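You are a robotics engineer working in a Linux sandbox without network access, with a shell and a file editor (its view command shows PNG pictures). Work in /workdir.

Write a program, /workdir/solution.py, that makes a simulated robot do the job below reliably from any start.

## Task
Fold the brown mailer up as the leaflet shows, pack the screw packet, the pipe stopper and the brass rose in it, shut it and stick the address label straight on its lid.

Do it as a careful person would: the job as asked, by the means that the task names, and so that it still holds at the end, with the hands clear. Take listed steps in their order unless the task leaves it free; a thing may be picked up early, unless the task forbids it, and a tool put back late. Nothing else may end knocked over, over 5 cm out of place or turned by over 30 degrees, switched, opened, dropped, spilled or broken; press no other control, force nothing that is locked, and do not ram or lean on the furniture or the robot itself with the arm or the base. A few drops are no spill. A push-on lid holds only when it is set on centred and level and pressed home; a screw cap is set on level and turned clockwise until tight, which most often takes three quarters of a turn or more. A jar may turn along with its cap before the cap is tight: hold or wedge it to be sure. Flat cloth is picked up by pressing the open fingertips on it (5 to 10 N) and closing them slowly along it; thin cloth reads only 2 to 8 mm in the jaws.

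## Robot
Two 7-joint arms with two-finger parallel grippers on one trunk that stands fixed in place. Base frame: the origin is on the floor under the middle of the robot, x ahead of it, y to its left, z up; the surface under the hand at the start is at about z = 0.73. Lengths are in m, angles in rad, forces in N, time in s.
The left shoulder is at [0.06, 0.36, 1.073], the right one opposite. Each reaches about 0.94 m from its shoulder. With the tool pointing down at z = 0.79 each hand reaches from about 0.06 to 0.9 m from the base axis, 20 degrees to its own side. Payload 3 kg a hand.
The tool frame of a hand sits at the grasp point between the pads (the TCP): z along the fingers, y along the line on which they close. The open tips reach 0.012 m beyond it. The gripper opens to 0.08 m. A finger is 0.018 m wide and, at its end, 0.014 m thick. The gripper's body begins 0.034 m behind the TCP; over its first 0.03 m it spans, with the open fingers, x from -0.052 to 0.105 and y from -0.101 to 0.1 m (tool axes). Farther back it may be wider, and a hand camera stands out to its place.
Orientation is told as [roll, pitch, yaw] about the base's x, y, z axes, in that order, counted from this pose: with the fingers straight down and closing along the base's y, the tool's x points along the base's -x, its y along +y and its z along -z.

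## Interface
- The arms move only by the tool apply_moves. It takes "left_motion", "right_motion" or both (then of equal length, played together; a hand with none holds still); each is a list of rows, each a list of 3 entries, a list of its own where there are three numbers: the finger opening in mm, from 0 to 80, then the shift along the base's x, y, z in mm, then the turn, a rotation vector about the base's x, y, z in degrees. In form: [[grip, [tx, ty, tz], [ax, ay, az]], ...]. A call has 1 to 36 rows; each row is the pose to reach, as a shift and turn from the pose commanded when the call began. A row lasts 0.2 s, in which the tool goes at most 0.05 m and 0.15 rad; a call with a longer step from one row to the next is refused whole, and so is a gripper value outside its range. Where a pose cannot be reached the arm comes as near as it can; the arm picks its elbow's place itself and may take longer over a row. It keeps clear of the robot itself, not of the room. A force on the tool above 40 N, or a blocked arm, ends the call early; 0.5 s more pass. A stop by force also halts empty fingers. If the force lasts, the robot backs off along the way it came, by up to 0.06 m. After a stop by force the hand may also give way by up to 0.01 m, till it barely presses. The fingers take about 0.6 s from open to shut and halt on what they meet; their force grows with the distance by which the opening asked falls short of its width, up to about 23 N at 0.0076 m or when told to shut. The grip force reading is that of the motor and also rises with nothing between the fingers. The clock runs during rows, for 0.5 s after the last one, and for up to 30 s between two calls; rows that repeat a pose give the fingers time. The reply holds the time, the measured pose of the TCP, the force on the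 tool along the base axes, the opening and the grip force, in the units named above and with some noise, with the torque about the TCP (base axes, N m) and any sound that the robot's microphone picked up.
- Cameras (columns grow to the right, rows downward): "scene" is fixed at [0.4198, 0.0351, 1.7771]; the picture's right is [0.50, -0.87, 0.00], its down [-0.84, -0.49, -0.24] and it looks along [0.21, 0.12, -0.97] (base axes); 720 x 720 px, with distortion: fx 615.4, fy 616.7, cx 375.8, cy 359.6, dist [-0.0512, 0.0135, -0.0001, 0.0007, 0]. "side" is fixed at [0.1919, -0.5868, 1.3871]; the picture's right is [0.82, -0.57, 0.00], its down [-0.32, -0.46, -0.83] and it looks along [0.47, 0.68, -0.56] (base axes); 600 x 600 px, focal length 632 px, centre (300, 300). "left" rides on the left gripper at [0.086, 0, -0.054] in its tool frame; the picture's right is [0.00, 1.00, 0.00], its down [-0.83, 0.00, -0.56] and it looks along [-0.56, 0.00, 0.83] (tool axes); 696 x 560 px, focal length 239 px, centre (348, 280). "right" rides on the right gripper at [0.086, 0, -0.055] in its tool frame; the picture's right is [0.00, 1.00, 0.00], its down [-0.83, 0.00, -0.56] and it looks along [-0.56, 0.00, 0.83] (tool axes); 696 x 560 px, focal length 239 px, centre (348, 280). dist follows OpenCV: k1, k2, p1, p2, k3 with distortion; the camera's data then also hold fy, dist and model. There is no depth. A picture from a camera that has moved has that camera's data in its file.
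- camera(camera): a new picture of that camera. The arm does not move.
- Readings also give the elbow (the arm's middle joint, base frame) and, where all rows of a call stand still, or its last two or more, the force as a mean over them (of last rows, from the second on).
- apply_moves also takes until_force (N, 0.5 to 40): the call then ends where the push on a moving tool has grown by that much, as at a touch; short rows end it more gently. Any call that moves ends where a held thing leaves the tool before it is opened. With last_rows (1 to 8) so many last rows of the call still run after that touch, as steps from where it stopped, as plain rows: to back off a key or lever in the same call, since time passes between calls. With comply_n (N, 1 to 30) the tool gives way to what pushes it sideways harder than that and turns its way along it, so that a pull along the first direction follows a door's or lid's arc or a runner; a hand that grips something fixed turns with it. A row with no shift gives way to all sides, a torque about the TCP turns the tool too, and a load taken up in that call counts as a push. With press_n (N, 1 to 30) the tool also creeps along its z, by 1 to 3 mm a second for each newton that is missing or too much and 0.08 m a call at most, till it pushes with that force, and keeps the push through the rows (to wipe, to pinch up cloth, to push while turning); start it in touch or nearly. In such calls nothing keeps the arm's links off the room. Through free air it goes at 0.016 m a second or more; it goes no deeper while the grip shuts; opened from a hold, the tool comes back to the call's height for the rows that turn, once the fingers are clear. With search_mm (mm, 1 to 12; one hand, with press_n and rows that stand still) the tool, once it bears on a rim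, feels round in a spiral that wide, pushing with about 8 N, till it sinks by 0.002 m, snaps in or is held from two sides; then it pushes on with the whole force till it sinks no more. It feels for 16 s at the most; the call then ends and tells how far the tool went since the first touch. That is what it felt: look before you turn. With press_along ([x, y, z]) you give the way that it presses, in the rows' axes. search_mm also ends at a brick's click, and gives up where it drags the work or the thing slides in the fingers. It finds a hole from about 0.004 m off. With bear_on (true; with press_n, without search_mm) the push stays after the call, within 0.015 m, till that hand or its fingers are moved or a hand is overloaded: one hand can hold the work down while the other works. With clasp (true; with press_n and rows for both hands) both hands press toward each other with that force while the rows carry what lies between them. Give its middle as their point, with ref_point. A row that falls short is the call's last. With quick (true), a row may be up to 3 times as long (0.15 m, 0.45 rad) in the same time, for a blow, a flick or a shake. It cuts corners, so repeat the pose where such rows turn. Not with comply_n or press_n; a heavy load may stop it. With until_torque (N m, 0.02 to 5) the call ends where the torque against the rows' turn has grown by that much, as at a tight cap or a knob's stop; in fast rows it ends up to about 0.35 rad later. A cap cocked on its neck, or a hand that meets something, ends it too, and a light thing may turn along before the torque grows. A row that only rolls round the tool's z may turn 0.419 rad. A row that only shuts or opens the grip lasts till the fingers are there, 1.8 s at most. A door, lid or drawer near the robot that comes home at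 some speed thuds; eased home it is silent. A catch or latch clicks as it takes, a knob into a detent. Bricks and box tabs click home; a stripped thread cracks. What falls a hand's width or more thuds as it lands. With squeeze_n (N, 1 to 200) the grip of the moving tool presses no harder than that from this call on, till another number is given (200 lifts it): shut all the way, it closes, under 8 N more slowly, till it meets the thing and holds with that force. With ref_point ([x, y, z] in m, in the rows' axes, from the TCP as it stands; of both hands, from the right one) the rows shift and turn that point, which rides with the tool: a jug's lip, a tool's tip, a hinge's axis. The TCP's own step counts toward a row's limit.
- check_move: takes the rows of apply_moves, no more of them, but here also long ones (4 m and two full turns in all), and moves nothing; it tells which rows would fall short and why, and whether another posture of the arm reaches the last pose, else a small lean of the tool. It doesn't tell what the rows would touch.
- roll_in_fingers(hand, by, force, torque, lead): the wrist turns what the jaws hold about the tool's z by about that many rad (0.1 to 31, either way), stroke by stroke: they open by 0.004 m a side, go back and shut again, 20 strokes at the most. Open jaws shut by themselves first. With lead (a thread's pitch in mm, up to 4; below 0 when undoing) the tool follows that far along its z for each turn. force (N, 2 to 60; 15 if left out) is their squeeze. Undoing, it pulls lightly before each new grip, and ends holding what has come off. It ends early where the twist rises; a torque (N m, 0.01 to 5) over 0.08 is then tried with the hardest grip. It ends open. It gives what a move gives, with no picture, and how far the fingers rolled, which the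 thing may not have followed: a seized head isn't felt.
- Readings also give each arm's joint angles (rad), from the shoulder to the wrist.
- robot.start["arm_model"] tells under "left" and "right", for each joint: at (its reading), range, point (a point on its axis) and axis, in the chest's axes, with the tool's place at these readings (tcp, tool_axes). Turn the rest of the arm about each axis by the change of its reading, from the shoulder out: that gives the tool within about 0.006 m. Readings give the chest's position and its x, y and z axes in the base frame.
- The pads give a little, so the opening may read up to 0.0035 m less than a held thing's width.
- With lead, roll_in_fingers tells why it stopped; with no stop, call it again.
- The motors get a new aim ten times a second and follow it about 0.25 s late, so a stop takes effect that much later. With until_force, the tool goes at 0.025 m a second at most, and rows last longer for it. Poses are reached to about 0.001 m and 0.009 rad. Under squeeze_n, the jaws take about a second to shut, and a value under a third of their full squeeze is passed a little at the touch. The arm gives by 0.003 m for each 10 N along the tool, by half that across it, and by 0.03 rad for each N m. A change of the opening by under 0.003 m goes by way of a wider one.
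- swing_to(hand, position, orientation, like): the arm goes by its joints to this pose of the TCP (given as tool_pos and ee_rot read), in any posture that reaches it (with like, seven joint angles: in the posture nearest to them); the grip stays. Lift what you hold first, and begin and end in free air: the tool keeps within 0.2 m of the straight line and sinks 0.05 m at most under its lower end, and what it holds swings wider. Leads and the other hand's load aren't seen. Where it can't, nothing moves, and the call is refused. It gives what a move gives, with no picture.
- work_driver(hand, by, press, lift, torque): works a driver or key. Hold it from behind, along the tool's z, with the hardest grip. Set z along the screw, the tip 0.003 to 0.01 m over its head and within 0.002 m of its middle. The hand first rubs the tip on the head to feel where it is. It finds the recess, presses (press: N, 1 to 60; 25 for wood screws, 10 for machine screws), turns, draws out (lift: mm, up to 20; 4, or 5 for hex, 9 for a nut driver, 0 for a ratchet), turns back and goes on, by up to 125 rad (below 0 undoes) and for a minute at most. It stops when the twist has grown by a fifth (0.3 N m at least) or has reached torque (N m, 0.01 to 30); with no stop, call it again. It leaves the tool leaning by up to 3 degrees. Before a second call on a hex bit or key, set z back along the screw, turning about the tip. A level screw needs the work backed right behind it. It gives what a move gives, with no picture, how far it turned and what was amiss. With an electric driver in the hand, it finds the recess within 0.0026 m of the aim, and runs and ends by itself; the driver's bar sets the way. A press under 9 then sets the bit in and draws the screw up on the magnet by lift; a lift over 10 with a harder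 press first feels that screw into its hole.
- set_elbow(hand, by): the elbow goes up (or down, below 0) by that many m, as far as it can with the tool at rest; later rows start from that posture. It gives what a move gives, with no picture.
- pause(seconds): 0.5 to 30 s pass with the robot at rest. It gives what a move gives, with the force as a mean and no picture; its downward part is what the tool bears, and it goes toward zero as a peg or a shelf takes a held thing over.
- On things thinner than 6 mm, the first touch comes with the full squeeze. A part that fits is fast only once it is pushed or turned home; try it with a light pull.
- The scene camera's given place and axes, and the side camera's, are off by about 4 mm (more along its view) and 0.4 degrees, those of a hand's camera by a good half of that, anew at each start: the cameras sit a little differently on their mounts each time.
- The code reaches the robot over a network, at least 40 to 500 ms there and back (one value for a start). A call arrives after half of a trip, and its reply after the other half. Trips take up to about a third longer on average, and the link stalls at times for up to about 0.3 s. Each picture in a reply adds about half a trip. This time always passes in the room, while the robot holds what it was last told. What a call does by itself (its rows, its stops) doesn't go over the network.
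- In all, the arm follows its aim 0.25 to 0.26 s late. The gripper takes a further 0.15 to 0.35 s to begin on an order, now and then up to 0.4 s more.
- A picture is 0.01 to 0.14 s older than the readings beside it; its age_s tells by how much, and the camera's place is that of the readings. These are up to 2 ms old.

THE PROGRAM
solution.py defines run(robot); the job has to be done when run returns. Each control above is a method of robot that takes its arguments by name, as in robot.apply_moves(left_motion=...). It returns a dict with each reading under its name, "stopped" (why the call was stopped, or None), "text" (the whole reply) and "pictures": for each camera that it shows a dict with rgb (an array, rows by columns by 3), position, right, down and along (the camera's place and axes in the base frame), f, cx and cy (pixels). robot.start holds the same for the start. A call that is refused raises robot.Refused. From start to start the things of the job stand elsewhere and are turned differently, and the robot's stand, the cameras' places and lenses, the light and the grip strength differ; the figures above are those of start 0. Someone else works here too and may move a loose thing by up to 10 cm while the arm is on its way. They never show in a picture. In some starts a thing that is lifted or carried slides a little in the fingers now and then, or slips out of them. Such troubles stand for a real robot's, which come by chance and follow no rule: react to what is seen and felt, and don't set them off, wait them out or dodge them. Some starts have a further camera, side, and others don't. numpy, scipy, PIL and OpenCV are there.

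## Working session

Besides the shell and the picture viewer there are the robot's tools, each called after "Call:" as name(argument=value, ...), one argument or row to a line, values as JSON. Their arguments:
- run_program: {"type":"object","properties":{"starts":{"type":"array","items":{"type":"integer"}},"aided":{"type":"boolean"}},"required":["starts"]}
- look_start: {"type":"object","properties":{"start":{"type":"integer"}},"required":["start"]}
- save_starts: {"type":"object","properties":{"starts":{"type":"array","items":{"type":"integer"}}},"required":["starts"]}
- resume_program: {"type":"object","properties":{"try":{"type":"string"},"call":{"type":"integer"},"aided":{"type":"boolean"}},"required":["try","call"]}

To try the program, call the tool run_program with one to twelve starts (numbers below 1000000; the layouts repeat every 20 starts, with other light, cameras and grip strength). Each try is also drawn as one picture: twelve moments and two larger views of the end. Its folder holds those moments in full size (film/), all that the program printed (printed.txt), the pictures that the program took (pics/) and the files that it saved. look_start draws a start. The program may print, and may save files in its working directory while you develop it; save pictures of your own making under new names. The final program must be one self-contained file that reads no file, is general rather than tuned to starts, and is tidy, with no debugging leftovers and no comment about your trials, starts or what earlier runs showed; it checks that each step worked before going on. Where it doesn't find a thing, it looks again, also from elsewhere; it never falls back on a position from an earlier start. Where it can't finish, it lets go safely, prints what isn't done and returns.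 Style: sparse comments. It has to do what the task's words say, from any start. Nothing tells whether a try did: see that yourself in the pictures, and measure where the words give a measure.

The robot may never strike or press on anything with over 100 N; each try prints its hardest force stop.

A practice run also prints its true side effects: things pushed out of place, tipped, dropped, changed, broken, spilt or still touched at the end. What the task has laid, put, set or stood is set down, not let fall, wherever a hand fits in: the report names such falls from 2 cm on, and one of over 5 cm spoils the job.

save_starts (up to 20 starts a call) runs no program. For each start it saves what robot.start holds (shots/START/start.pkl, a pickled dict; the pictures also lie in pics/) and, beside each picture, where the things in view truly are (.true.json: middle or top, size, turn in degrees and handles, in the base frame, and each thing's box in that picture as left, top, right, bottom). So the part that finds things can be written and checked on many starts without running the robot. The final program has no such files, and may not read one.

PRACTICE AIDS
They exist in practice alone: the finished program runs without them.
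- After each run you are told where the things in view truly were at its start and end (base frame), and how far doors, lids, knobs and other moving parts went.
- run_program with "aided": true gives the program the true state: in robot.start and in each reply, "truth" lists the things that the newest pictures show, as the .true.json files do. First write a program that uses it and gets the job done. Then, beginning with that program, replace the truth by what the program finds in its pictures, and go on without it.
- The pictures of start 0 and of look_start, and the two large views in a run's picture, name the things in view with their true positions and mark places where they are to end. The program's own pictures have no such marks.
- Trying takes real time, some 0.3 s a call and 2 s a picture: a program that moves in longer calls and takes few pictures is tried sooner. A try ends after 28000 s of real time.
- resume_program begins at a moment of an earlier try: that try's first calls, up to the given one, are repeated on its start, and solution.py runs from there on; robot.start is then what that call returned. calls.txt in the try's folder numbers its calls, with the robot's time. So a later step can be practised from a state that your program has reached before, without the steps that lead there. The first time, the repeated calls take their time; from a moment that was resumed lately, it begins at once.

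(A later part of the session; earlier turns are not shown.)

```bash
cd /workdir; cat dev/arms.py
```

```text
"""Folds the mailer, packs it, shuts it and labels it.

Places are in mm in the mailer's frame: u toward the lid, v to the left, z up from the board.
"""
import math
import re

import cv2
import numpy as np
from scipy.optimize import least_squares
from scipy.spatial.transform import Rotation as Rot

X, Y, Z = np.eye(3)
DOWN = np.diag([-1.0, 1.0, -1.0])
BOARD_TOP = 742.0
TIP = 12.0
REACH = 772.0
ELBOW_OUT = [-1.2, 1.05, 1.4, 2.4, -1.3, 1.15, -0.4]
HANDS = ("left", "right")
SIDE = {"left": 1, "right": -1}
OTHER = {"left": "right", "right": "left"}


class Trouble(Exception):
    """An attempt went wrong."""


def V(*a):
    return np.array(a, float)


def cs(deg):
    return math.cos(math.radians(deg)), math.sin(math.radians(deg))


def rot(axis, deg):
    return cv2.Rodrigues(axis * math.radians(deg))[0]


# ---------------------------------------------------------------- arms

def ori(yaw=0, du=0, dv=0):
    """A hand's attitude: its yaw, and the wrist's lean toward +u and +v."""
    return V(yaw, du, dv)


def out(h, lean=0, du=0):
    """Jaws closing along u, camera on the outside."""
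    return ori(-90 * SIDE[h], du, lean * SIDE[h])


def tilted(yaw, lean):
    """Turned by yaw, with the wrist leaning toward the camera's side."""
    a = Rot.from_matrix(rot(Z, yaw) @ rot(Y, -lean)).as_euler("XYZ", degrees=True)
    return ori(a[2] - 360 * round((a[2] - yaw) / 360), a[1], -a[0])


def mat(o):
    return Rot.from_euler("XYZ", [-o[2], o[1], o[0]], degrees=True).as_matrix() @ DOWN


class Arms:
    """Moves the fingertips in the mailer's frame."""

    def __init__(self, robot):
        self.robot, self.last = robot, robot.start
        self.frame(0, 0, 0)
        self.aim, self.grip, self.clicks = {}, {}, 0
        for h in HANDS:
            self.aim[h] = self.measured(h)
            self.grip[h] = min(80.0, self.width(h))

    def frame(self, x, y, yaw):
        self.O, self.F, self.yaw = V(x, y, BOARD_TOP), rot(Z, yaw), yaw

    def shift(self, by, turn=0):
        self.frame(*(self.O + by)[:2], self.yaw + turn)

    def measured(self, h):
        R = Rot.from_euler("xyz", self.last[h + "_ee_rot"]).as_matrix() @ DOWN
        return 1000 * np.array(self.last[h + "_tool_pos"]), R

    def local(self, h, p, R):
        a = Rot.from_matrix(self.F.T @ R @ DOWN).as_euler("XYZ", degrees=True)
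        yaw = a[2] - 360 * round((a[2] + 70 * SIDE[h]) / 360)
        return self.F.T @ (p + R[:, 2] * TIP - self.O), ori(yaw, a[1], -a[0])

    def attitude(self, h, R):
        return self.local(h, self.O, self.F @ R)[1]

    def base(self, p, o):
        R = self.F @ mat(o)
        return self.O + self.F @ p - R[:, 2] * TIP, R

    def at(self, h):
        return self.local(h, *self.measured(h))[0]

    def cmd(self, h):
        return self.local(h, *self.aim[h])[0]

    def axis(self, h):
        return self.F.T @ self.aim[h][1][:, 2]

    def stretch(self, h, p):
        """The level distance of a place from the hand's shoulder."""
        return np.linalg.norm((self.O + self.F @ p - V(60, 360 * SIDE[h], 0))[:2])

    def force(self, h):
        return self.F.T @ np.array(self.last[h + "_contact_force"])

    def width(self, h):
        return 1000 * self.last[h + "_gripper_width"]

    def gripper(self, h):
        """The corners of the body and the fingers, in the base frame."""
        (p, R), g = self.measured(h), self.width(h) / 2
        finger = V(*[(x, g + y, z) for x in (-11, 11) for y, z in ((-2, 14), (17, 14), (29, -34), (-2, -34))])
        body = V(*[(x, y, z) for x in (-20, 20) for y in (-101, 101) for z in (-33, -70)])
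        return [part @ R.T + p for part in (finger, finger * (1, -1, 1), body)]

    def call(self, control, **args):
        try:
            reply = getattr(self.robot, control)(**args)
        except self.robot.Refused as refusal:
            raise Trouble(str(refusal))
        self.clicks += "click" in reply["text"]
        return reply

    def dwell(self, seconds):
        """A crease that is held bent springs back less."""
        self.call("pause", seconds=seconds)

    def sync(self, h):
        """Takes the aim from the readings, allowing for the arm's give."""
        p, R = self.measured(h)
        f, z = np.array(self.last[h + "_contact_force"]), R[:, 2]
        if Rot.from_matrix(R @ self.aim[h][1].T).magnitude() < 0.04:
            R = self.aim[h][1]
        self.aim[h] = p - 0.15 * (f + z * (f @ z)), R

    def elbow_out(self, h):
        """Swings the elbow to the side, which keeps the wrist away from its singular pose."""
        p, R = self.aim[h]
        self.last = self.call("swing_to", hand=h, position=(p / 1000).tolist(), like=ELBOW_OUT,
                              orientation=Rot.from_matrix(R @ DOWN).as_euler("xyz").tolist())
        if self.last["stopped"]:
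            raise Trouble(self.last["stopped"])

    def rows(self, ways, step, turn):
        """Cuts waypoints (place[, attitude[, opening]]; None keeps a value) into rows."""
        now = {h: (*self.local(h, *self.aim[h]), self.grip[h]) for h in ways}
        rows = {h: [] for h in ways}
        for k in range(max(map(len, ways.values()))):
            to, n = {}, 1
            for h, way in ways.items():
                w = way[k] if k < len(way) else ()
                w = (w if isinstance(w, tuple) else (w,)) + (None,) * 3
                to[h] = [a if b is None else b for a, b in zip(now[h], w)]
                far, angle = (np.linalg.norm(to[h][i] - now[h][i]) for i in (0, 1))
                n = max(n, math.ceil(max(far / step, angle / turn) - 1e-6))
            for h in ways:
                for t in np.arange(1, n + 1) / n:
                    rows[h].append((*(a + (b - a) * t for a, b in zip(now[h][:2], to[h])), to[h][2]))
            now = to
        return rows

    def go(self, ways, step=40, turn=7.5, hold=0, carry=False, **how):
        """Plays waypoints for one hand or both, and raises Trouble where they are cut short."""
        rows = self.rows({h: w if isinstance(w, list) else [w] for h, w in ways.items()}, step, turn)
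        rows = {h: r + [r[-1]] * hold for h, r in rows.items()}
        if "press_along" in how:
            how["press_along"] = (self.F @ how["press_along"]).tolist()
        for _ in range(20):
            motion, idle = {}, {h: self.cmd(h) for h in HANDS if h not in rows}
            for h, r in rows.items():
                p0, R0 = self.aim[h]
                motion[h + "_motion"] = [
                    [float(g), (p - p0).tolist(), Rot.from_matrix(R @ R0.T).as_rotvec(degrees=True).tolist()]
                    for p, R, g in ((*self.base(*row[:2]), row[2]) for row in r[:36])]
            self.last = self.call("apply_moves", **motion, **how)
            stop = self.last["stopped"] or ""
            row = re.search(r"in row (\d+)", stop)
            done = min(max(int(row[1]), 1) if row else 36, len(r))
            for h, r in rows.items():
                self.aim[h], self.grip[h] = self.base(*r[done - 1][:2]), r[done - 1][2]
            for h in HANDS if stop else rows if "press_n" in how else ():
                self.sync(h)
            if "held thing" in stop and not carry:
                # Card that snaps between the jaws reads as a lost hold, and the other hand stops pushing.
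                if idle:
                    self.go(idle, step=2.5)
                done -= 1
            elif stop or any(np.linalg.norm(self.measured(h)[0] - self.aim[h][0]) > 22 for h in rows):
                raise Trouble(stop or "a pose was out of reach")
            if done == len(r):
                return
            rows = self.rows({h: r[done:] for h, r in rows.items()}, step, turn)
        raise Trouble("a move kept being cut short")


def ease(p, o=None, g=None, heights=(22, 12, 6, 3, 1, 0)):
    return [(p + Z * z, o, g) for z in heights]


def bear_down(A, h, push):
    A.go({h: A.cmd(h) + (A.force(h) - push) * V(0.25, 0.25, 0.36)}, step=2, hold=1)


def hold_down(A, h, spot, o, g=76, push=27):
    """Pins flat card to the board with the open fingertips."""
    A.go({h: ease(V(*spot, 2), o, g, (31, 18, 11, 8, 6.5, 5, 3.5, 2, 1, 0))}, hold=1)
    bear_down(A, h, Z * push)


def lift_off(A, h):
    return [A.at(h) + Z * 3, A.at(h) + Z * 25]


def park(A):
    """Takes both hands to where their cameras see the mailer from its sides."""
    A.go({h: [V(*A.cmd(h)[:2], max(130, A.cmd(h)[2])), (V(20, 200 * SIDE[h], 150), out(h), 80)] for h in HANDS}, hold=1)
    for h in HANDS:
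        if A.last[h + "_elbow"][2] > 1.32:
            A.go({h: A.cmd(h) + Z * 125})
            A.elbow_out(h)
            A.go({h: A.cmd(h) - Z * 125}, hold=1)


def back_out(A):
    """Lets go and draws both hands clear of the mailer, wherever they are."""
    for h in HANDS:
        A.sync(h)
        p = A.at(h) - A.axis(h) * 2
        q = p - A.axis(h) * 45
        top = 230 if q[0] > -30 and abs(q[1]) < 190 else 140
        for way in ([(p, None, min(80, A.width(h) + 14))] * 3 + [q], V(q[0], q[1], top), (V(20, 200 * SIDE[h], top), out(h))):
            try:
                A.go({h: way}, step=20, squeeze_n=200)
            except Trouble:
                A.sync(h)
```

```bash
cd /workdir; cat dev/sight.py
```

```text
# ---------------------------------------------------------------- sight

def both_sides(half):
    return half + [(u, -v) for u, v in half[::-1]]


def blank():
    """Each panel: the one it hangs on, a point and the axis of that crease, and its outline when flat."""
    panels = {"floor": (None, (0, 0), X, both_sides([(-51.4, 88.2), (51.4, 88.2)])),
              "front wall": ("floor", (-51.4, 0), Y, both_sides([(-110.5, 85), (-51.4, 85)])),
              "back wall": ("floor", (51.4, 0), -Y, both_sides([(51.4, 85), (110.3, 85)])),
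              "lid": ("back wall", (110.3, 0), -Y, both_sides([(110.3, 77), (210, 77)])),
              "tuck flap": ("lid", (210, 0), -Y, both_sides([(210, 73), (243, 73), (253, 70), (260, 63), (263, 53)]))}
    ear = [(54.5, 85), (108, 85), (107.5, 107), (93, 132.5), (54.5, 132.5)]
    wing = [(113, 77), (204, 77), (186.5, 127.5), (157, 127.5), (143, 119.5), (133, 111.5), (124, 102.5), (117, 92)]
    strip = lambda u0, v0, u1, v1: [(-u0, v0), (u0, v0), (u1, v1), (-u1, v1)]
    for h, s in SIDE.items():
        for name, parent, outline in (("front ear", "front wall", [(-u, v) for u, v in ear]), ("back ear", "back wall", ear),
                                      ("lid wing", "lid", wing), ("outer wall", "floor", strip(53, 88.2, 53, 147.2)),
                                      ("wall top", h + " outer wall", strip(49, 147.2, 49, 154)),
                                      ("inner wall", h + " wall top", strip(49, 154, 46.3, 211.5))):
            panels[f"{h} {name}"] = parent, (0, outline[0][1] * s), X * s, [(u, v * s) for u, v in outline]
    return panels


class Net:
    """The mailer's shape. A state gives its x, y and yaw and each crease's angle; an inner wall's counts from the outer wall."""

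    def __init__(self):
        self.panels = blank()
        self.outlines = [np.c_[p[3], np.full(len(p[3]), 1.5)] for p in self.panels.values()]
        self.map, marks = np.full((440, 390), -1, np.int16), []
        for k, P in enumerate(self.outlines):
            cv2.fillConvexPoly(self.map, np.int32(np.round(P[:, :2] + (120, 220))), k)
            for a, b in zip(P, np.roll(P, -1, 0)):
                length = np.linalg.norm(b - a)
                n = np.cross(b - a, Z) / length
                n *= np.sign(n @ (a - P.mean(0)))
                count = round(length / 5)
                marks += [(k, *(a + (b - a) * (i + 0.5) / count), *n) for i in range(count)]
        marks = np.array(marks)
        self.owner, self.mark, self.normal = marks[:, 0].astype(int), marks[:, 1:4], marks[:, 4:]

    def frames(self, state):
        angle = dict(state)
        for h in HANDS:
            angle[h + " wall top"] = np.interp(state[h + " inner wall"], (0, 75, 180), (0, 52, 90))
            angle[h + " inner wall"] -= angle[h + " wall top"]
        T = {"floor": (rot(Z, state["yaw"]), V(state["x"], state["y"], BOARD_TOP))}
        for name, (parent, point, axis, _) in list(self.panels.items())[1:]:
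            (R0, t0), R, p = T[parent], rot(axis, angle[name]), V(*point, 1.5)
            T[name] = R0 @ R, t0 + R0 @ (p - R @ p)
        return [np.array(a) for a in zip(*T.values())]

    def polygons(self, state):
        return [P @ R.T + t for P, R, t in zip(self.outlines, *self.frames(state))]

    def rim(self, state, view, marks):
        """Marks along the panels' edges: in the room, in the picture, and a step outward there."""
        R, t = (a[self.owner[marks]] for a in self.frames(state))
        p = np.einsum("nij,nj->ni", R, self.mark[marks]) + t
        n, face = np.einsum("nij,nj->ni", R, self.normal[marks]), R[:, :, 2]
        w = np.cross(np.cross(n, face), p - view.C)
        w *= np.sign((w * n).sum(1, keepdims=True))
        p = p + 1.5 * face * np.sign((w * face).sum(1, keepdims=True))
        q = view.project(p)
        along = view.project(p + np.cross(n, face)) - q
        outward = along[:, ::-1] * (1, -1) / (np.linalg.norm(along, axis=1, keepdims=True) + 1e-9)
        return p, q, outward * np.sign((outward * (w @ view.R.T)[:, :2]).sum(1, keepdims=True))

    def hidden(self, state, eye, p):
        R, t = self.frames(state)
        a, b = np.einsum("kji,kj->ki", R, eye - t)[:, None], np.einsum("kji,knj->kni", R, p - t[:, None])
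        share = (a[..., 2] - 1.5) / (a[..., 2] - b[..., 2] + 1e-9)
        hit = np.clip(a + (b - a) * share[..., None] + (120.5, 220.5, 0), 0, (389, 439, 0)).astype(int)
        inside = self.map[hit[..., 1], hit[..., 0]] == np.arange(len(R))[:, None]
        return (inside & (share > 0) & (share < 0.98)).any(0)


def sample(image, q):
    q = np.float32(np.clip(q, -9, 9999))
    return cv2.remap(image, q.reshape(len(q), -1, 2), None, cv2.INTER_LINEAR).reshape(q.shape[:-1])


class View:
    """A picture, with its colours judged against the board's."""

    def __init__(self, name, picture):
        rgb, self.name, self.f, self.c = picture["rgb"], name, picture["f"], V(picture["cx"], picture["cy"])
        if "dist" in picture:
            K = lambda fy: V((self.f, 0, self.c[0]), (0, fy, self.c[1]), Z)
            rgb = cv2.undistort(rgb, K(picture["fy"]), np.array(picture["dist"]), None, K(self.f))
        self.given = 1000 * np.array(picture["position"]), V(picture["right"], picture["down"], picture["along"])
        self.C, self.R = self.given
        r, g, b = cv2.split(cv2.GaussianBlur(np.float32(rgb), (0, 0), 0.8) + 4)
        red, blue, teal = np.log(r / g), np.log(b / g), (-0.28, -0.05)
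        for width in (0.2, 0.12, 0.1, 0.1):
            near = (np.hypot(red - teal[0], blue - teal[1]) < width) & (g > 30)
            if near.any():
                teal = np.median(red[near]), np.median(blue[near])
        self.red, self.blue = red - teal[0] - 0.31, blue - teal[1]
        self.light = np.log(g / (np.median(g[near]) if near.any() else 80))
        self.board = (self.red < -0.17) & (abs(self.blue) < 0.2)
        self.card = (self.red > 0.08) & (self.blue < -0.15) & (self.blue > -3.2 * self.red - 0.1)
        self.tone = r * math.exp(-teal[0] - 0.28) - g
        self.slope = [cv2.Sobel(self.light, cv2.CV_32F, *d) / 8 for d in ((1, 0), (0, 1))]

    def correct(self, error):
        C, R = self.given
        self.C, self.R = C + error[:3] @ R, cv2.Rodrigues(np.radians(error[3:]))[0] @ R

    def project(self, P):
        q = (P - self.C) @ self.R.T
        return q[..., :2] / np.maximum(q[..., 2:], 10) * self.f + self.c - 0.5

    def cover(self, polygons, shrink=1):
        mask = np.zeros([n // shrink for n in self.light.shape], np.uint8)
        q = np.int32(((self.project(np.concatenate(polygons)) + 0.5) / shrink - 0.5) * 16)
        for outline in np.split(q, np.cumsum([len(P) for P in polygons])[:-1]):
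            cv2.fillConvexPoly(mask, cv2.convexHull(outline), 1, shift=4)
        return mask

    def weigh(self, board):
        """Card counts only against the board, since the table is brown too."""
        self.over_board = self.cover([board]) > 0
        self.vote = np.float32(self.card & self.over_board) - self.board
        inner = np.float32(self.card & self.cover([0.94 * board + 0.06 * board.mean(0)])) - self.board
        self.coarse = cv2.resize(inner, [n // 2 for n in inner.shape[::-1]], interpolation=cv2.INTER_AREA)


def total(image, mask):
    return cv2.mean(image, mask)[0] * cv2.countNonZero(mask)


def climb(score, state, names, steps):
    best = score(state)
    for step in steps:
        for _ in range(12):
            before = best
            for name in names:
                for d in (step, -step):
                    trial = {**state, name: state[name] + (d / 2 if name == "yaw" else d)}
                    merit = score(trial)
                    if merit > best:
                        best, state = merit, trial
            if best == before:
                break
    return state


def grid(reach, z):
    x, y = np.meshgrid(*[np.arange(-reach, reach + 1, 2)] * 2)
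    return np.dstack([x, y, np.full(x.shape, z)])


def block(x, y, low, high):
    return V(*[(i * x, j * y, z) for i in (-1, 1) for j in (-1, 1) for z in (low, high)])


def lathe(*rings):
    return V(*[(r * cs(a)[0], r * cs(a)[1], z) for r, z in rings for a in range(0, 360, 20)])


# The stopper's foot mirrors the board, so that only its dome shows.
SHAPES = {"screw packet": block(26, 17, 0, 17), "brass rose": lathe((23, 0), (23, 7), (13, 17)),
          "pipe stopper": lathe((21, 8), (18, 12.5), (10, 16.5))}
POSE = ["x", "y", "yaw"]
CAMERAS = HANDS + ("scene",)


class Mailer:
    """What the cameras tell of the mailer and of the things around it."""

    def __init__(self, A):
        self.A, self.net, self.views, self.latest, self.label_at = A, Net(), [], {}, None
        self.creases = [n for n in self.net.panels if n != "floor" and "top" not in n]
        self.angle = dict.fromkeys(POSE + self.creases, 0.0)
        self.error = {c: np.zeros(6) for c in CAMERAS}
        self.locked, self.packed, self.slipped, self.heard = set(), set(), set(), dict.fromkeys(HANDS, 0)

    def shoot(self, *cameras):
        self.views = [View(c, self.A.call("camera", camera=c)["pictures"][c]) for c in cameras]
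        self.prepare()
        for view in self.views:
            view.hands = view.cover(self.A.gripper("left") + self.A.gripper("right"))
            self.latest[view.name] = view

    def prepare(self):
        for view in self.views:
            view.correct(self.error[view.name])
            view.weigh(self.board)

    def find_board(self):
        P = grid(680, BOARD_TOP) + X * 550
        teal = sum(sample(np.float32(view.board), view.project(P)) for view in self.views) > 0.6
        teal = cv2.morphologyEx(np.uint8(teal), cv2.MORPH_OPEN, np.ones((7, 7))) > 0
        if teal.sum() < 5000:
            raise Trouble("the board is not to be seen")
        (x, y), size, turn = cv2.minAreaRect(np.float32(P[teal][:, :2]))
        self.middle = V(x, y, BOARD_TOP)
        corners = cv2.boxPoints(((x, y), np.subtract(size, 6), turn))
        self.board = np.c_[corners, np.full(4, BOARD_TOP)]
        self.prepare()

    def on_board(self, p):
        return p @ self.A.F.T + self.A.O - self.middle

    def overlap(self, state):
        polygons = self.net.polygons(state)
        return sum(total(view.coarse, view.cover(polygons, 2)) for view in self.views)

    def misfit(self, state):
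        return 1 - self.overlap(state) / (1 + sum(np.maximum(view.coarse, 0).sum() for view in self.views))

    def contrast(self, state, name):
        """How well a panel's edges show where they should, against other card too."""
        marks, merit = self.net.owner == list(self.net.panels).index(name), 0
        for view in self.views:
            p, q, n = self.net.rim(state, view, marks)
            q = q[:, None] + n[:, None] * np.arange(-2, 2)[:, None]
            slope = abs(sum(sample(s, q) * n[:, i, None] for i, s in enumerate(view.slope))).max(1)
            seen = ~self.net.hidden(state, view.C, p) & (sample(np.float32(view.card), q).max(1) > 0.5)
            merit += (np.minimum(slope / 0.08, 1) - 0.4) @ seen
        return merit

    def merit(self, state, names):
        return self.overlap(state) + 4 * sum(self.contrast(state, name) for name in names)

    def scan(self, state, name, likely, span):
        low, high = (0, 181) if "inner" in name else (-12, 113)
        angles = [a for a in likely + np.arange(-span, span + 1, 3) if low <= a <= high] or [likely]
        merit = lambda a: self.merit({**state, name: a}, [name]) - min(6 * abs(a - likely), 60)
        return {**state, name: max(angles, key=merit)}

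    def search(self, state, reach):
        steps = np.arange(-reach, reach + 1, 30)
        trials = [{**state, "x": state["x"] + dx, "y": state["y"] + dy} for dx in steps for dy in steps]
        return climb(self.overlap, max(trials, key=self.overlap), POSE, (16, 8, 4))

    def settle(self, guess, loose, turned):
        state = guess
        for steps in ((8, 4), (4, 2)):
            state = climb(self.overlap, state, POSE, steps)
            for name in loose:
                state = self.scan(state, name, guess[name], 180 if name in turned else 24)
        return state

    def matches(self, state, view, reach):
        """Pairs the marks on the model's outline with the nearby steps from card to board."""
        p, q, n = self.net.rim(state, view, slice(None))
        line = q[:, None] + n[:, None] * np.arange(-reach, reach + 0.1, 0.5)[:, None]
        fall = -np.gradient(sample(view.tone, line), axis=1)
        fall = np.maximum(0, fall - 0.5 * fall.max(1, keepdims=True)) + 1e-9
        edge = (line * fall[..., None]).sum(1) / fall.sum(1)[:, None]
        covered = np.float32(view.cover(self.net.polygons(state)))
        good = ((sample(covered, q + 1.3 * n) < 0.3) & (sample(view.vote, edge - 2 * n) > 0.7)
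                & (sample(view.vote, edge + 3 * n) < -0.7))
        return good, edge[good], n[good]

    def refine(self, state, names, cameras=()):
        """Fits the outline to a fraction of a pixel, and with it the errors of these cameras' mounts."""
        guess = np.r_[[state[n] for n in names], np.zeros(6 * len(cameras))]
        doubt = np.r_[[20 if n in POSE else 3 for n in names],
                      [d * (1 + (c == "scene")) for c in cameras for d in (2, 2, 3, 0.2, 0.2, 0.2)]]

        def unpack(x):
            self.error.update(zip(cameras, x[len(names):].reshape(-1, 6)))
            for view in self.views:
                view.correct(self.error[view.name])
            return {**state, **dict(zip(names, x))}

        def residuals(x):
            now = unpack(x)
            off = np.concatenate([((self.net.rim(now, view, good)[1] - edge) * n).sum(1)
                                  for view, (good, edge, n) in zip(self.views, pairs)])
            return np.r_[off / (1 + off ** 2) ** 0.35, (x - guess) / doubt]

        x = guess
        for reach in (9, 6, 4, 3) if cameras else (5, 3):
            pairs = [self.matches(unpack(x), view, reach) for view in self.views]
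            x = least_squares(residuals, x, max_nfev=5).x
        return unpack(x)

    def adopt(self, state):
        self.angle = state
        self.A.frame(*(state[n] for n in POSE))

    def find(self):
        """Finds the flat blank, and calibrates the cameras on it from two places."""
        first = self.views = [View(c, self.A.robot.start["pictures"][c]) for c in CAMERAS]
        for tries in range(4):
            self.find_board()
            self.adopt(self.search({**self.angle, "x": self.middle[0], "y": self.middle[1]}, 210))
            if tries and self.misfit(self.angle) < 0.1:
                self.adopt(self.refine(self.angle, POSE, CAMERAS))
                return self.find_board()
            park(self.A)
            self.shoot(*CAMERAS)
            self.views += first * (tries == 0)
        raise Trouble("the flat mailer is not to be seen")

    def look(self, *hands, turned={}):
        """turned: the creases that may have moved, and the angles they were meant to take."""
        self.shoot(*hands, *["scene"] * (len(hands) == 2))
        before = {**self.angle, "x": self.A.O[0], "y": self.A.O[1], "yaw": self.A.yaw}
        leaning = [n for n in ("back wall", "lid", "front wall") if len(hands) == 2 and n not in turned]
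        loose, guesses = list(turned) + leaning, [{**before, **turned}] + [before] * bool(turned)
        best = lambda states: max(states, key=lambda s: self.merit(s, turned))
        state = best([self.settle(g, loose, turned) for g in guesses])
        if self.misfit(state) > 0.12:
            state = best([state] + [self.settle(self.search(g, 120), loose, turned) for g in guesses])
        fine = self.refine(state, POSE + [n for n in self.creases if n != "lid" or state[n] < 60])
        self.adopt({**state, **{n: fine[n] for n in POSE + loose}})

    def side_holds(self, h):
        if self.angle[h + " outer wall"] > 82 and self.heard[h] >= 3:
            self.locked.add(h)
            self.angle.update({h + " front ear": 89, h + " back ear": 89, h + " outer wall": 90, h + " inner wall": 180})
        return h in self.locked

    def locate(self, view, vote, shape, turns, around, reach, tilt=0):
        """How far from `around`, and how turned, a shape best covers the pixels that vote for it."""
        origin, plane = self.A.O + self.A.F @ around, self.A.F @ rot(Y, tilt)
        P = grid(reach + 44, shape[:, 2].mean())
        flat = sample(vote, view.project(P @ plane.T + origin))
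        spot = cv2.blur(flat, (15, 15)) - cv2.blur(np.maximum(flat, 0), (45, 45))
        near = np.hypot(P[..., 0], P[..., 1]) < reach
        x, y, _ = P[near][spot[near].argmax()]
        body = lambda s, k=1: (shape * (k, k, 1) @ rot(Z, s["yaw"]).T + V(s["x"], s["y"], 0)) @ plane.T + origin
        score = lambda s: total(vote, view.cover([body(s)]))
        rough = [climb(score, {"x": x, "y": y, "yaw": yaw}, POSE[:2], (8, 4)) for yaw in turns]
        s = climb(score, max(rough, key=score), POSE[:2 + (len(turns) > 1)], (8, 4, 2, 1, 0.5))
        area, mask = cv2.contourArea(cv2.convexHull(np.float32(view.project(body(s))))), view.cover([body(s)])
        beyond = total(np.maximum(vote, 0), view.cover([body(s, 1.5)]) & ~mask)
        if score(s) > 0.35 * area and beyond < 0.3 * area and math.hypot(s["x"], s["y"]) < reach:
            return V(s["x"], s["y"], 0), s["yaw"], mask, (score(s) - beyond) / area

    def items(self, around=V(100, 270, 0), reach=310):
        """The loose items' places in the left hand's newest picture, and the packet's turn."""
        view, found = self.latest["left"], {}
        free = cv2.dilate(view.cover(self.net.polygons(self.angle)) | view.hands, np.ones((7, 7))) == 0
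        blue, yellow, inside = view.blue > 0.14, (view.blue < -0.3) & ~view.card, view.over_board
        warm, grey = yellow | view.card, ~(view.board | view.card | blue | yellow)
        for name, yes, no in (("screw packet", blue, view.board & (view.blue < 0.08) | warm),
                              ("brass rose", yellow | warm & inside, view.board | blue),
                              ("pipe stopper", grey & inside, ~grey & inside)):
            turns = range(0, 180, 30) if name == "screw packet" else [0]
            seen = name not in self.packed and self.locate(view, (np.float32(yes) - no) * free, SHAPES[name], turns, around, reach)
            if seen:
                free &= cv2.dilate(seen[2], np.ones((5, 5))) == 0
                found[name] = around + seen[0], seen[1] if len(turns) > 1 else None
        return found

    def label(self, h, around, reach, tilt=0):
        """The label's offset from `around` and its turn, in that hand's newest picture."""
        view, finds = self.latest[h], []
        for shade in (-0.2,) if tilt else (0.4, 0.15, -0.1):
            white = ~view.board & ~view.card & (view.light > shade)
            vote = np.float32(np.where(white, view.over_board, -0.7)) * (view.hands == 0)
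            finds.append(self.locate(view, vote, block(22, 40, 0, 0), (-30, 0, 30), around, reach, tilt))
        best = max((seen for seen in finds if seen and abs(seen[1]) < 45), key=lambda seen: seen[3], default=None)
        return best and best[:2]

    def label_on_feeder(self, h="right"):
        around = V(50, -340, 75)
        seen = self.label(h, around, 190)
        if seen:
            self.label_at = self.A.O + self.A.F @ (around + seen[0])
            return around + seen[0], seen[1]
```

```bash
cd /workdir; sed -n 1,340p dev/steps.py
```

```text
# ---------------------------------------------------------------- folding

class Flap:
    """A panel that a closed, upright finger turns from outside its free edge."""

    def __init__(self, hinge, outward, length, half):
        self.H, self.n, self.L, self.half = V(*hinge, 0), V(*outward, 0), length, half
        self.edge = self.H + self.n * (length + half)

    def tip(self, angle, lap=12):
        c, s = cs(angle)
        if angle <= 90:
            return self.H + self.n * (self.L * c + 1.5 * s + self.half) + Z * (1.5 + self.L * s - lap)
        r = self.L - 12
        return self.H + self.n * (r * c + 1.5 * s + self.half) + Z * (1.5 + r * s - 1.5 * c)


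def seat(A, h):
    """Brings the fingertips to about 1 mm over the board, without touching it."""
    for _ in range(6):
        z = A.at(h)[2]
        if z < 1.55:
            return
        if A.force(h)[2] > 7:
            raise Trouble("the finger came down on the card")
        A.go({h: A.cmd(h) - Z * min(0.7, (z - 1.15) * 0.6)}, step=0.35, hold=1)


def pry(A, h, f):
    """Lifts a flat panel by friction on its edge, so that it springs back with a gap under it."""
    A.go({h: ease(f.edge + f.n * 7 + Z * 1.8, g=0) + [f.edge + f.n * d + Z * 1.8 for d in (4.5, 2.5)]}, hold=1)
    seat(A, h)
    A.go({h: [A.cmd(h)] * 5}, press_n=3, press_along=-f.n)
    seat(A, h)
    p = A.cmd(h)
    arc = [p + f.L * (f.n * (c - 1) + Z * s) for c, s in map(cs, (6, 16, 28, 40))]
    A.go({h: [p] * 7 + arc}, press_n=10, press_along=-f.n)


def stand_up(A, h, f, angle, lap=10):
    """Turns a panel from this angle to about 60 degrees."""
    p = f.edge + f.n * 4
    if angle < 8:
        pry(A, h, f)
    A.go({h: [p + Z * 35] + ease(p + Z * 2.4, g=0, heights=(18, 8, 4, 1.5, 0))}, step=20, hold=1)
    first = math.degrees(math.asin((lap + 2) / f.L))
    A.go({h: [p + Z * 2.4 - f.n * 4] * 5 + [f.tip(a, lap) for a in np.arange(first, 58, 3)]}, press_n=5, press_along=-f.n)


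def raise_flap(A, M, name, f, o, spot, to):
    h, k = "right", "left"
    A.go({h: (f.edge + f.n * 3 + Z * 90, o, 0), k: (V(*spot, 90), out(k, 17), 76)})
    hold_down(A, k, spot, out(k, 17))
    M.look(h)
    if np.linalg.norm(A.at(k)[:2] - spot) > 8:
        raise Trouble("the mailer has moved")
    stand_up(A, h, f, M.angle[name])
    A.go({h: [f.tip(a) for a in range(65, to + 1, 5)]}, step=6, hold=1)
    A.go({h: [f.tip(a) for a in range(to - 10, 40, -15)] + [f.tip(30) + f.n * 6 + Z * 60]}, step=15)
    A.go({k: lift_off(A, k)})


def crease_front(A, M):
    raise_flap(A, M, "front wall", Flap((-51.4, -28), (-1, 0), 59, 14), out("right"), (58, 50), 80)


def too_far(A):
    return next(du for du in range(200) if A.stretch("right", V(274 - du, -46, 0)) < REACH)


def draw_near(A, M):
    """Pulls the blank toward the robot by its creased front wall."""
    h, p, du = "right", V(-46.5, 0, 7), min(too_far(A) + 2, 92)
    A.go({h: [(V(-45, -120, 130), ori(0), 76), p + V(12, 0, 70)] + ease(p + X * 12)})
    A.go({h: p - X * du}, step=8, hold=1)
    A.shift(-du * A.F[:, 0])
    A.go({h: [p + X * 12, p + V(12, 0, 90), V(-35, -170, 120)]})


def pinch_front(A, M, k, other={}):
    """Takes hold of the front wall, coming in under the lid."""
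    s, u = SIDE[k], -51.4 - sag(M.angle["front wall"], 42)
    A.go({k: [(V(-15, 170 * s, 125), ori(0), 34), V(-62, 60 * s, 85), (None, out(k, 15, -3)), V(u, 62 * s, 70)], **other})
    A.go({k: [V(u, 52 * s, 26), (V(-52, 52 * s, 26), None, 0)]}, step=15, hold=3)
    if not 1 < A.width(k) < 9:
        raise Trouble("the front wall was not gripped")


def leave_front(A, k):
    s = SIDE[k]
    A.go({k: [(A.at(k), None, 30)] * 3 + [V(-55, 62 * s, 70), V(-62, 60 * s, 85), (None, ori(0)), V(-15, 170 * s, 125)]})


def misplacement(A, M):
    """How far the mailer should go, to be on the board and to leave the hands room by the feeder and the robot."""
    M.label_on_feeder()
    least_x, gap = ((0, 298), (425, 372), (450, 315))[len(M.locked)]
    dx = max(0, -115 - M.on_board(V(0, 0, 0))[0], least_x - A.O[0])
    dy = M.label_at[1] + gap - A.O[1]
    label = A.F.T @ (M.label_at - A.O)
    if not M.locked and label[1] > -350:
        dx = min(dx, label[0] - 56)
    if len(M.locked) < 2:
        dy = max(dy, 0)
    if M.locked:
        dy = min([dy] + [max(0, p[1] - 125) for p, _ in M.items().values() if -95 < p[0] < 90 + dx])
    return V(dx, dy, -A.yaw * bool(M.locked))


def reposition(A, M):
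    k, move = "left", misplacement(A, M)
    pinch_front(A, M, k)
    p = A.cmd(k)
    A.shift(move, move[2])
    A.go({k: (p, out(k, 15, -3)), "right": (V(20, -200, 160), out("right"))}, step=8, turn=2, hold=1)
    leave_front(A, k)


def crease_tuck(A, M):
    """Stands the tuck flap up as a handle for the back wall."""
    A.go({"right": (V(260, -120, 130), ori(0))})
    raise_flap(A, M, "tuck flap", Flap((210, -44), (1, 0), 52.5, 9), ori(0), (86, 62), 115)


def on_wall(end, angle, r, lean):
    """A finger on the outside of the front (-1) or back (1) wall, r from its crease."""
    c, s = cs(angle)
    u, z = 51.4 + r * c + 1.5 * s + 9 * cs(lean)[0], 1.5 + r * s - 1.5 * c - 9 * cs(lean)[1]
    return V(end * u, -26, z), ori(0, end * lean), 0


def lift_back(A, h):
    """Pulls lid and back wall up by the tuck flap, taut, so that only the back crease bends."""
    def pose(a):
        c, s = cs(a)
        p = V(51.4 + (158.6 + min(1, a / 20)) * c, -26, 1.5 + 159.6 * s) + V(-cs(a / 8)[1], 0, cs(a / 8)[0]) * 14
        return p, out(h, 8, -a / 8)

    A.go({h: [(V(213, -26, 90), out(h, 8), 78)] + ease(V(213, -26, 15.5)) + [(*pose(0), 40), (None, None, 0)]}, hold=4)
    A.go({h: [pose(a) for a in (*range(4, 101, 4), 100, 100, *range(92, 55, -9))] + [(None, None, 80)]}, hold=3)
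    A.go({h: A.cmd(h) + Z * 40})


def raise_walls(A, M):
    """Bends front and back wall so far over that they spring back to upright."""
    h, k = "right", "left"
    if M.angle["back wall"] < 25 and M.angle["tuck flap"] < 50:
        crease_tuck(A, M)
        park(A)
        M.look(*HANDS, turned={"tuck flap": 56})
    A.go({k: (V(3, 172, 90), out(k, 15), 70)})
    hold_down(A, k, (3, 172), out(k, 15), 70, 25)
    if M.angle["back wall"] < 25:
        lift_back(A, h)
    else:
        A.go({h: V(205, -200, 185)})
    if M.angle["back wall"] < WALL_UP:
        f = Flap((51.4, -26), (1, 0), 158.6, 9)
        A.go({h: [(V(205, -26, 185), ori(0), 0), V(205, -26, 95)]})
        A.go({h: [f.tip(a, 16) for a in range(42, 91, 4)]
              + [on_wall(1, 90 + 35 * t, 142 - 22 * t, 30 * t) for t in np.linspace(0, 1, 8)]}, step=15, hold=1)
        A.go({h: on_wall(1, 130, 44, 30)}, step=8, hold=1)
        A.go({h: [on_wall(1, a, 44, 30) for a in (140, 147, 152)]}, step=2, hold=2)
        A.dwell(8)
        back = (135, 48, 30), (125, 120, 30), (100, 140, 10), (70, 150, 0)
        A.go({h: [on_wall(1, *w) for w in back] + [V(130, -26, 200)]}, step=15)
    if M.angle["front wall"] < WALL_UP:
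        f = Flap((-51.4, -26), (-1, 0), 59, 9)
        A.go({h: [V(*A.cmd(h)[:2], 205), (V(-35, -26, 205), ori(0), 0), V(-120, -26, 110), V(-120, -26, 25)]})
        A.go({h: [f.tip(a) for a in range(30, 91, 5)] + [on_wall(-1, a, 46, (a - 90) / 5) for a in range(100, 141, 10)]},
             step=10, hold=1)
        A.go({h: [on_wall(-1, a, 46, 10) for a in (147, 153)]}, step=2, hold=2)
        A.dwell(8)
        A.go({h: [f.tip(a) for a in (140, 120, 100, 80)] + [(V(-90, -26, 130), ori(0))]}, step=15)
    A.go({k: lift_off(A, k), h: [A.cmd(h), V(max(-40, A.cmd(h)[0]), -190, A.cmd(h)[2])]})


# For the front (-1) and back (1) ear: its angle, and then the hand's yaw, two leans, height and distance from the crease.
# The finger rises as the ear comes in, so that the ear's corner does not catch on the floor.
EAR_WAY = {-1: ((0, 45, 70, 100, 120), (-45, -45, -32, -9, 0), (-7, -6, -5, -6, -7), (6, 14, 16, 12, 0), (10, 12, 20, 31, 28),
                (39, 40, 39, 34, 36)),
           1: ((0, 40, 80, 120), (-90, -70, -35, 0), (0, -6, -9, -13), (26, 26, 18, 3), (13, 14, 25, 28), (46, 40, 37, 37))}


def on_ear(s, end, angle, gap=0):
    """A finger low on the ear's outside; at the back it is one of the open jaws, to stay under the wing."""
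    c, n = cs(angle)
    along, inward = V(-end * n, s * c, 0), V(-end * c, -s * n, 0)
    yaw, du, dv, z, r = (np.interp(angle, EAR_WAY[end][0], k) for k in EAR_WAY[end][1:])
    o = ori(yaw * s, du, dv * s)
    x, y = mat(o).T[:2]
    g, half = (80 if angle < 8 else 66 if angle < 22 else 52, 7) if end > 0 else (0, 14)
    corner = 9 * x * math.tanh(5 * x @ inward) + half * y * math.tanh(5 * y @ inward)
    off = 1.5 + gap + 9 * abs(x @ inward) + half * abs(y @ inward)
    p = V(end * 53, 85 * s, z) + (r - corner @ along) * along - off * inward
    return p - y * s * (g / 2 + 7) * (end > 0), o, g


def sag(wall, z):
    """How far a wall at this angle leans out at height z."""
    return z * math.tan(math.radians(np.clip(90 - wall, 0, 32)))


def fold_ear(A, h, end, wall):
    s = SIDE[h]
    p, o, g = on_ear(s, end, 0, 8)
    q = p + X * end * sag(wall, 38)
    if end > 0:
        A.go({h: [(V(10, 180 * s, 110), o, g), p + V(-16, 45 * s, 60), p + V(-16, 19 * s, 2), q + Y * 17 * s, q]})
    else:
        A.go({h: [(p + V(25, 35 * s, 65), o * V(1, 0, 1), g), q + V(-3, 30 * s, 15), (q, o)]})
    A.go({h: [on_ear(s, end, a) for a in range(0, 101, 5)]}, step=10, hold=1)
    if np.linalg.norm(A.force(h)) > 14:
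        raise Trouble("the ear has caught")
    A.go({h: [on_ear(s, end, a) for a in range(105, 161, 5)]}, step=10, hold=1)
    A.dwell(2.5)
    A.go({h: [on_ear(s, end, a) for a in range(145, 89, -15)] + [V(-5, 95 * s, 85), (V(0, 125 * s, 90), ori(-30 * s))]}, step=20)


def square_walls(A, M, h):
    """Pushes back and front wall upright again."""
    s, u = SIDE[h], max(75, 51.4 + sag(M.angle["back wall"], 130))
    A.go({h: [(V(10, 170 * s, 150), out(h, 22), 78), V(u, 160 * s, 125), V(u, 112 * s, 115), V(6, 112 * s, 115)]},
         step=15, hold=1)
    A.go({h: [V(30, 112 * s, 115), V(30, 160 * s, 130), (V(-30, 140 * s, 100), out(h, 10), 0), V(-100, 70 * s, 80),
              V(-100, 60 * s, 42), V(-64, 60 * s, 42)]}, step=15, hold=1)
    A.go({h: [V(-90, 60 * s, 45), V(-90, 70 * s, 80), V(0, 170 * s, 110)]})


def fold_ears(A, M, h):
    k, spot = OTHER[h], (0, -162 * SIDE[h])
    A.go({k: (V(*spot, 130), out(k, 12), 70), h: (V(10, 180 * SIDE[h], 130), out(h), 0)})
    hold_down(A, k, spot, out(k, 12), 70)
    if M.angle[h + " back ear"] < EAR_IN:
        fold_ear(A, h, 1, M.angle["back wall"])
    if M.angle[h + " front ear"] < EAR_IN:
        fold_ear(A, h, -1, min(M.angle["front wall"], 80))
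    if h == "right":
        square_walls(A, M, h)
    A.go({k: lift_off(A, k)})


def crease_inner(A, M, h):
    s = SIDE[h]
    items = [p for p, _ in M.items().values()]
    u = max((-22, 22, 0, -30, 30, -38, 38), key=lambda u: min([48] + [np.linalg.norm(p - V(u, 228 * s, 0)) for p in items]))
    f = Flap((u, 150.6 * s), (0, s), 58.9 if u else 61.9, 14)
    A.go({h: [(f.edge + f.n * 7 + Z * 75, ori(0, 8), 0), (f.edge + f.n * 7 + Z * 35, ori(0))]})
    stand_up(A, h, f, 0, lap=3)
    over = lambda a, t: f.tip(a) + X * (-10 - u) * min(1, t)
    A.go({h: [over(a, (a - 60) / 45) for a in range(65, 131, 5)]}, step=6, hold=1)
    A.dwell(4)
    A.go({h: [over(a, 1) for a in (110, 90, 70)] + [V(-10, 200 * s, 80), (V(-10, 170 * s, 100), None, 76)]}, step=15, hold=1)


def lift_outer(A, h):
    s = SIDE[h]
    at = lambda a: V(-8, s * (88.2 + 65.5 * cs(a)[0]), 30 + 65 * cs(a)[1])
    A.go({h: [(V(-10, 158 * s, 85), ori(0), 76), at(0) + Y * s * 5, (at(0), None, 30), (None, None, 0)]}, step=15, hold=3)
    if A.width(h) < 1:
        raise Trouble("the inner wall was not gripped")
    A.go({h: [at(a) for a in range(5, 86, 5)]}, hold=10)
    A.go({h: [at(a) for a in (75, 65, 55, 45)] + [(None, None, 62)]}, hold=2)
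    A.go({h: [A.cmd(h) + Z * 45, (V(-10, 190 * s, 125), None, 76)]}, hold=1)


def roll_in(A, h):
    """The inner finger pushes the outer wall up, till the inner wall drops over the ears between the jaws."""
    s = SIDE[h]

    def jaws(v, z, g, lean=0):
        c, n = cs(lean)
        u, du = (np.interp(v, (91, 140, 235), k) for k in ((-10, -14, -18), (-3, 6, 12)))
        return V(u, s * (v - g / 2 * c), z + g / 2 * n), ori(0, du, s * lean), g

    A.go({h: [jaws(235, 90, 62, 30), jaws(235, 42, 62, 30)]})
    A.go({h: jaws(140, 42, 62, 30)}, step=8, hold=1)
    A.go({h: jaws(91, 42, 62, 30)}, step=5, hold=1)
    A.go({h: [jaws(91, *w) for w in ((38, 62, 21), (32, 56, 15), (28, 50, 10), (25, 43, 5))]}, step=4, hold=1)
    A.go({h: [jaws(91, 24, g) for g in (37, 31, 25, 19)]}, step=4, hold=2)


def press_ridge(A, h):
    """Presses with the gripper's body, setting it on with loose jaws so that their friction takes little of the push."""
    A.go({h: [A.at(h)] + [(None, None, 13)] * 3})
    for push in (8, 32):
        for _ in range(6):
            if A.force(h)[2] < push - 2:
                A.go({h: A.cmd(h) - Z * min(4, (push - A.force(h)[2]) * 0.28)}, step=1.3, hold=2)
        A.go({h: (None, None, 7.5)}, hold=4)


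def lock_side(A, M, h):
    """Rolls a side over the ears and presses its tab into the slot."""
    s, k = SIDE[h], OTHER[h]
    outer, inner = h + " outer wall", h + " inner wall"
    ready = V(-10, 200 * s, 130), ori(0, 6), 62
    if k in M.locked:
        pinch_front(A, M, k, {h: ready})
        for _ in range(2):
            bear_down(A, k, Z * 14)
    else:
        A.go({h: ready, k: (V(-5, -168 * s, 130), out(k, 12), 70)})
        hold_down(A, k, (-5, -168 * s), out(k, 12), 70, 22)
    M.look(h)
    if M.angle[outer] < 22:
        if M.angle[inner] < 55:
            crease_inner(A, M, h)
            M.look(h, turned={inner: 72})
        lift_outer(A, h)
    clicks = A.clicks
    if M.angle[outer] < 75:
        roll_in(A, h)
    else:
        A.go({h: [(V(-12, 85 * s, 90), ori(0, -3), 45), V(-12, 85 * s, 24)]}, step=15)
    if k not in M.locked:
        A.go({k: lift_off(A, k)})
    A.go({h: (V(-12, 85 * s, 24), None, 0)}, hold=12)
    A.go({h: (V(-5, 85.5 * s, 22), ori(0), 7.5)}, hold=3)
    if k not in M.locked:
        A.go({k: V(0, -180 * s, 110)})
        square_walls(A, M, k)
        A.go({k: (V(0, -168 * s, 90), out(k, 12), 50)})
        hold_down(A, k, (0, -168 * s), out(k, 12), 50, 20)
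    press_ridge(A, h)
    A.go({h: [A.at(h) + Z] + [(None, None, 36)] * 4 + [V(-15, 85 * s, 80), V(-15, 110 * s, 105), V(0, 200 * s, 130)]}, step=25)
    if k in M.locked:
        leave_front(A, k)
    else:
        A.go({k: lift_off(A, k)})
    M.heard[h] += 1 + 2 * (A.clicks > clicks)


# ---------------------------------------------------------------- packing

# Width between the jaws, and place in the box.
ITEMS = {"brass rose": (46, (-14, -25)), "pipe stopper": (42, (-14, 26)), "screw packet": (52, (15, 0))}
```

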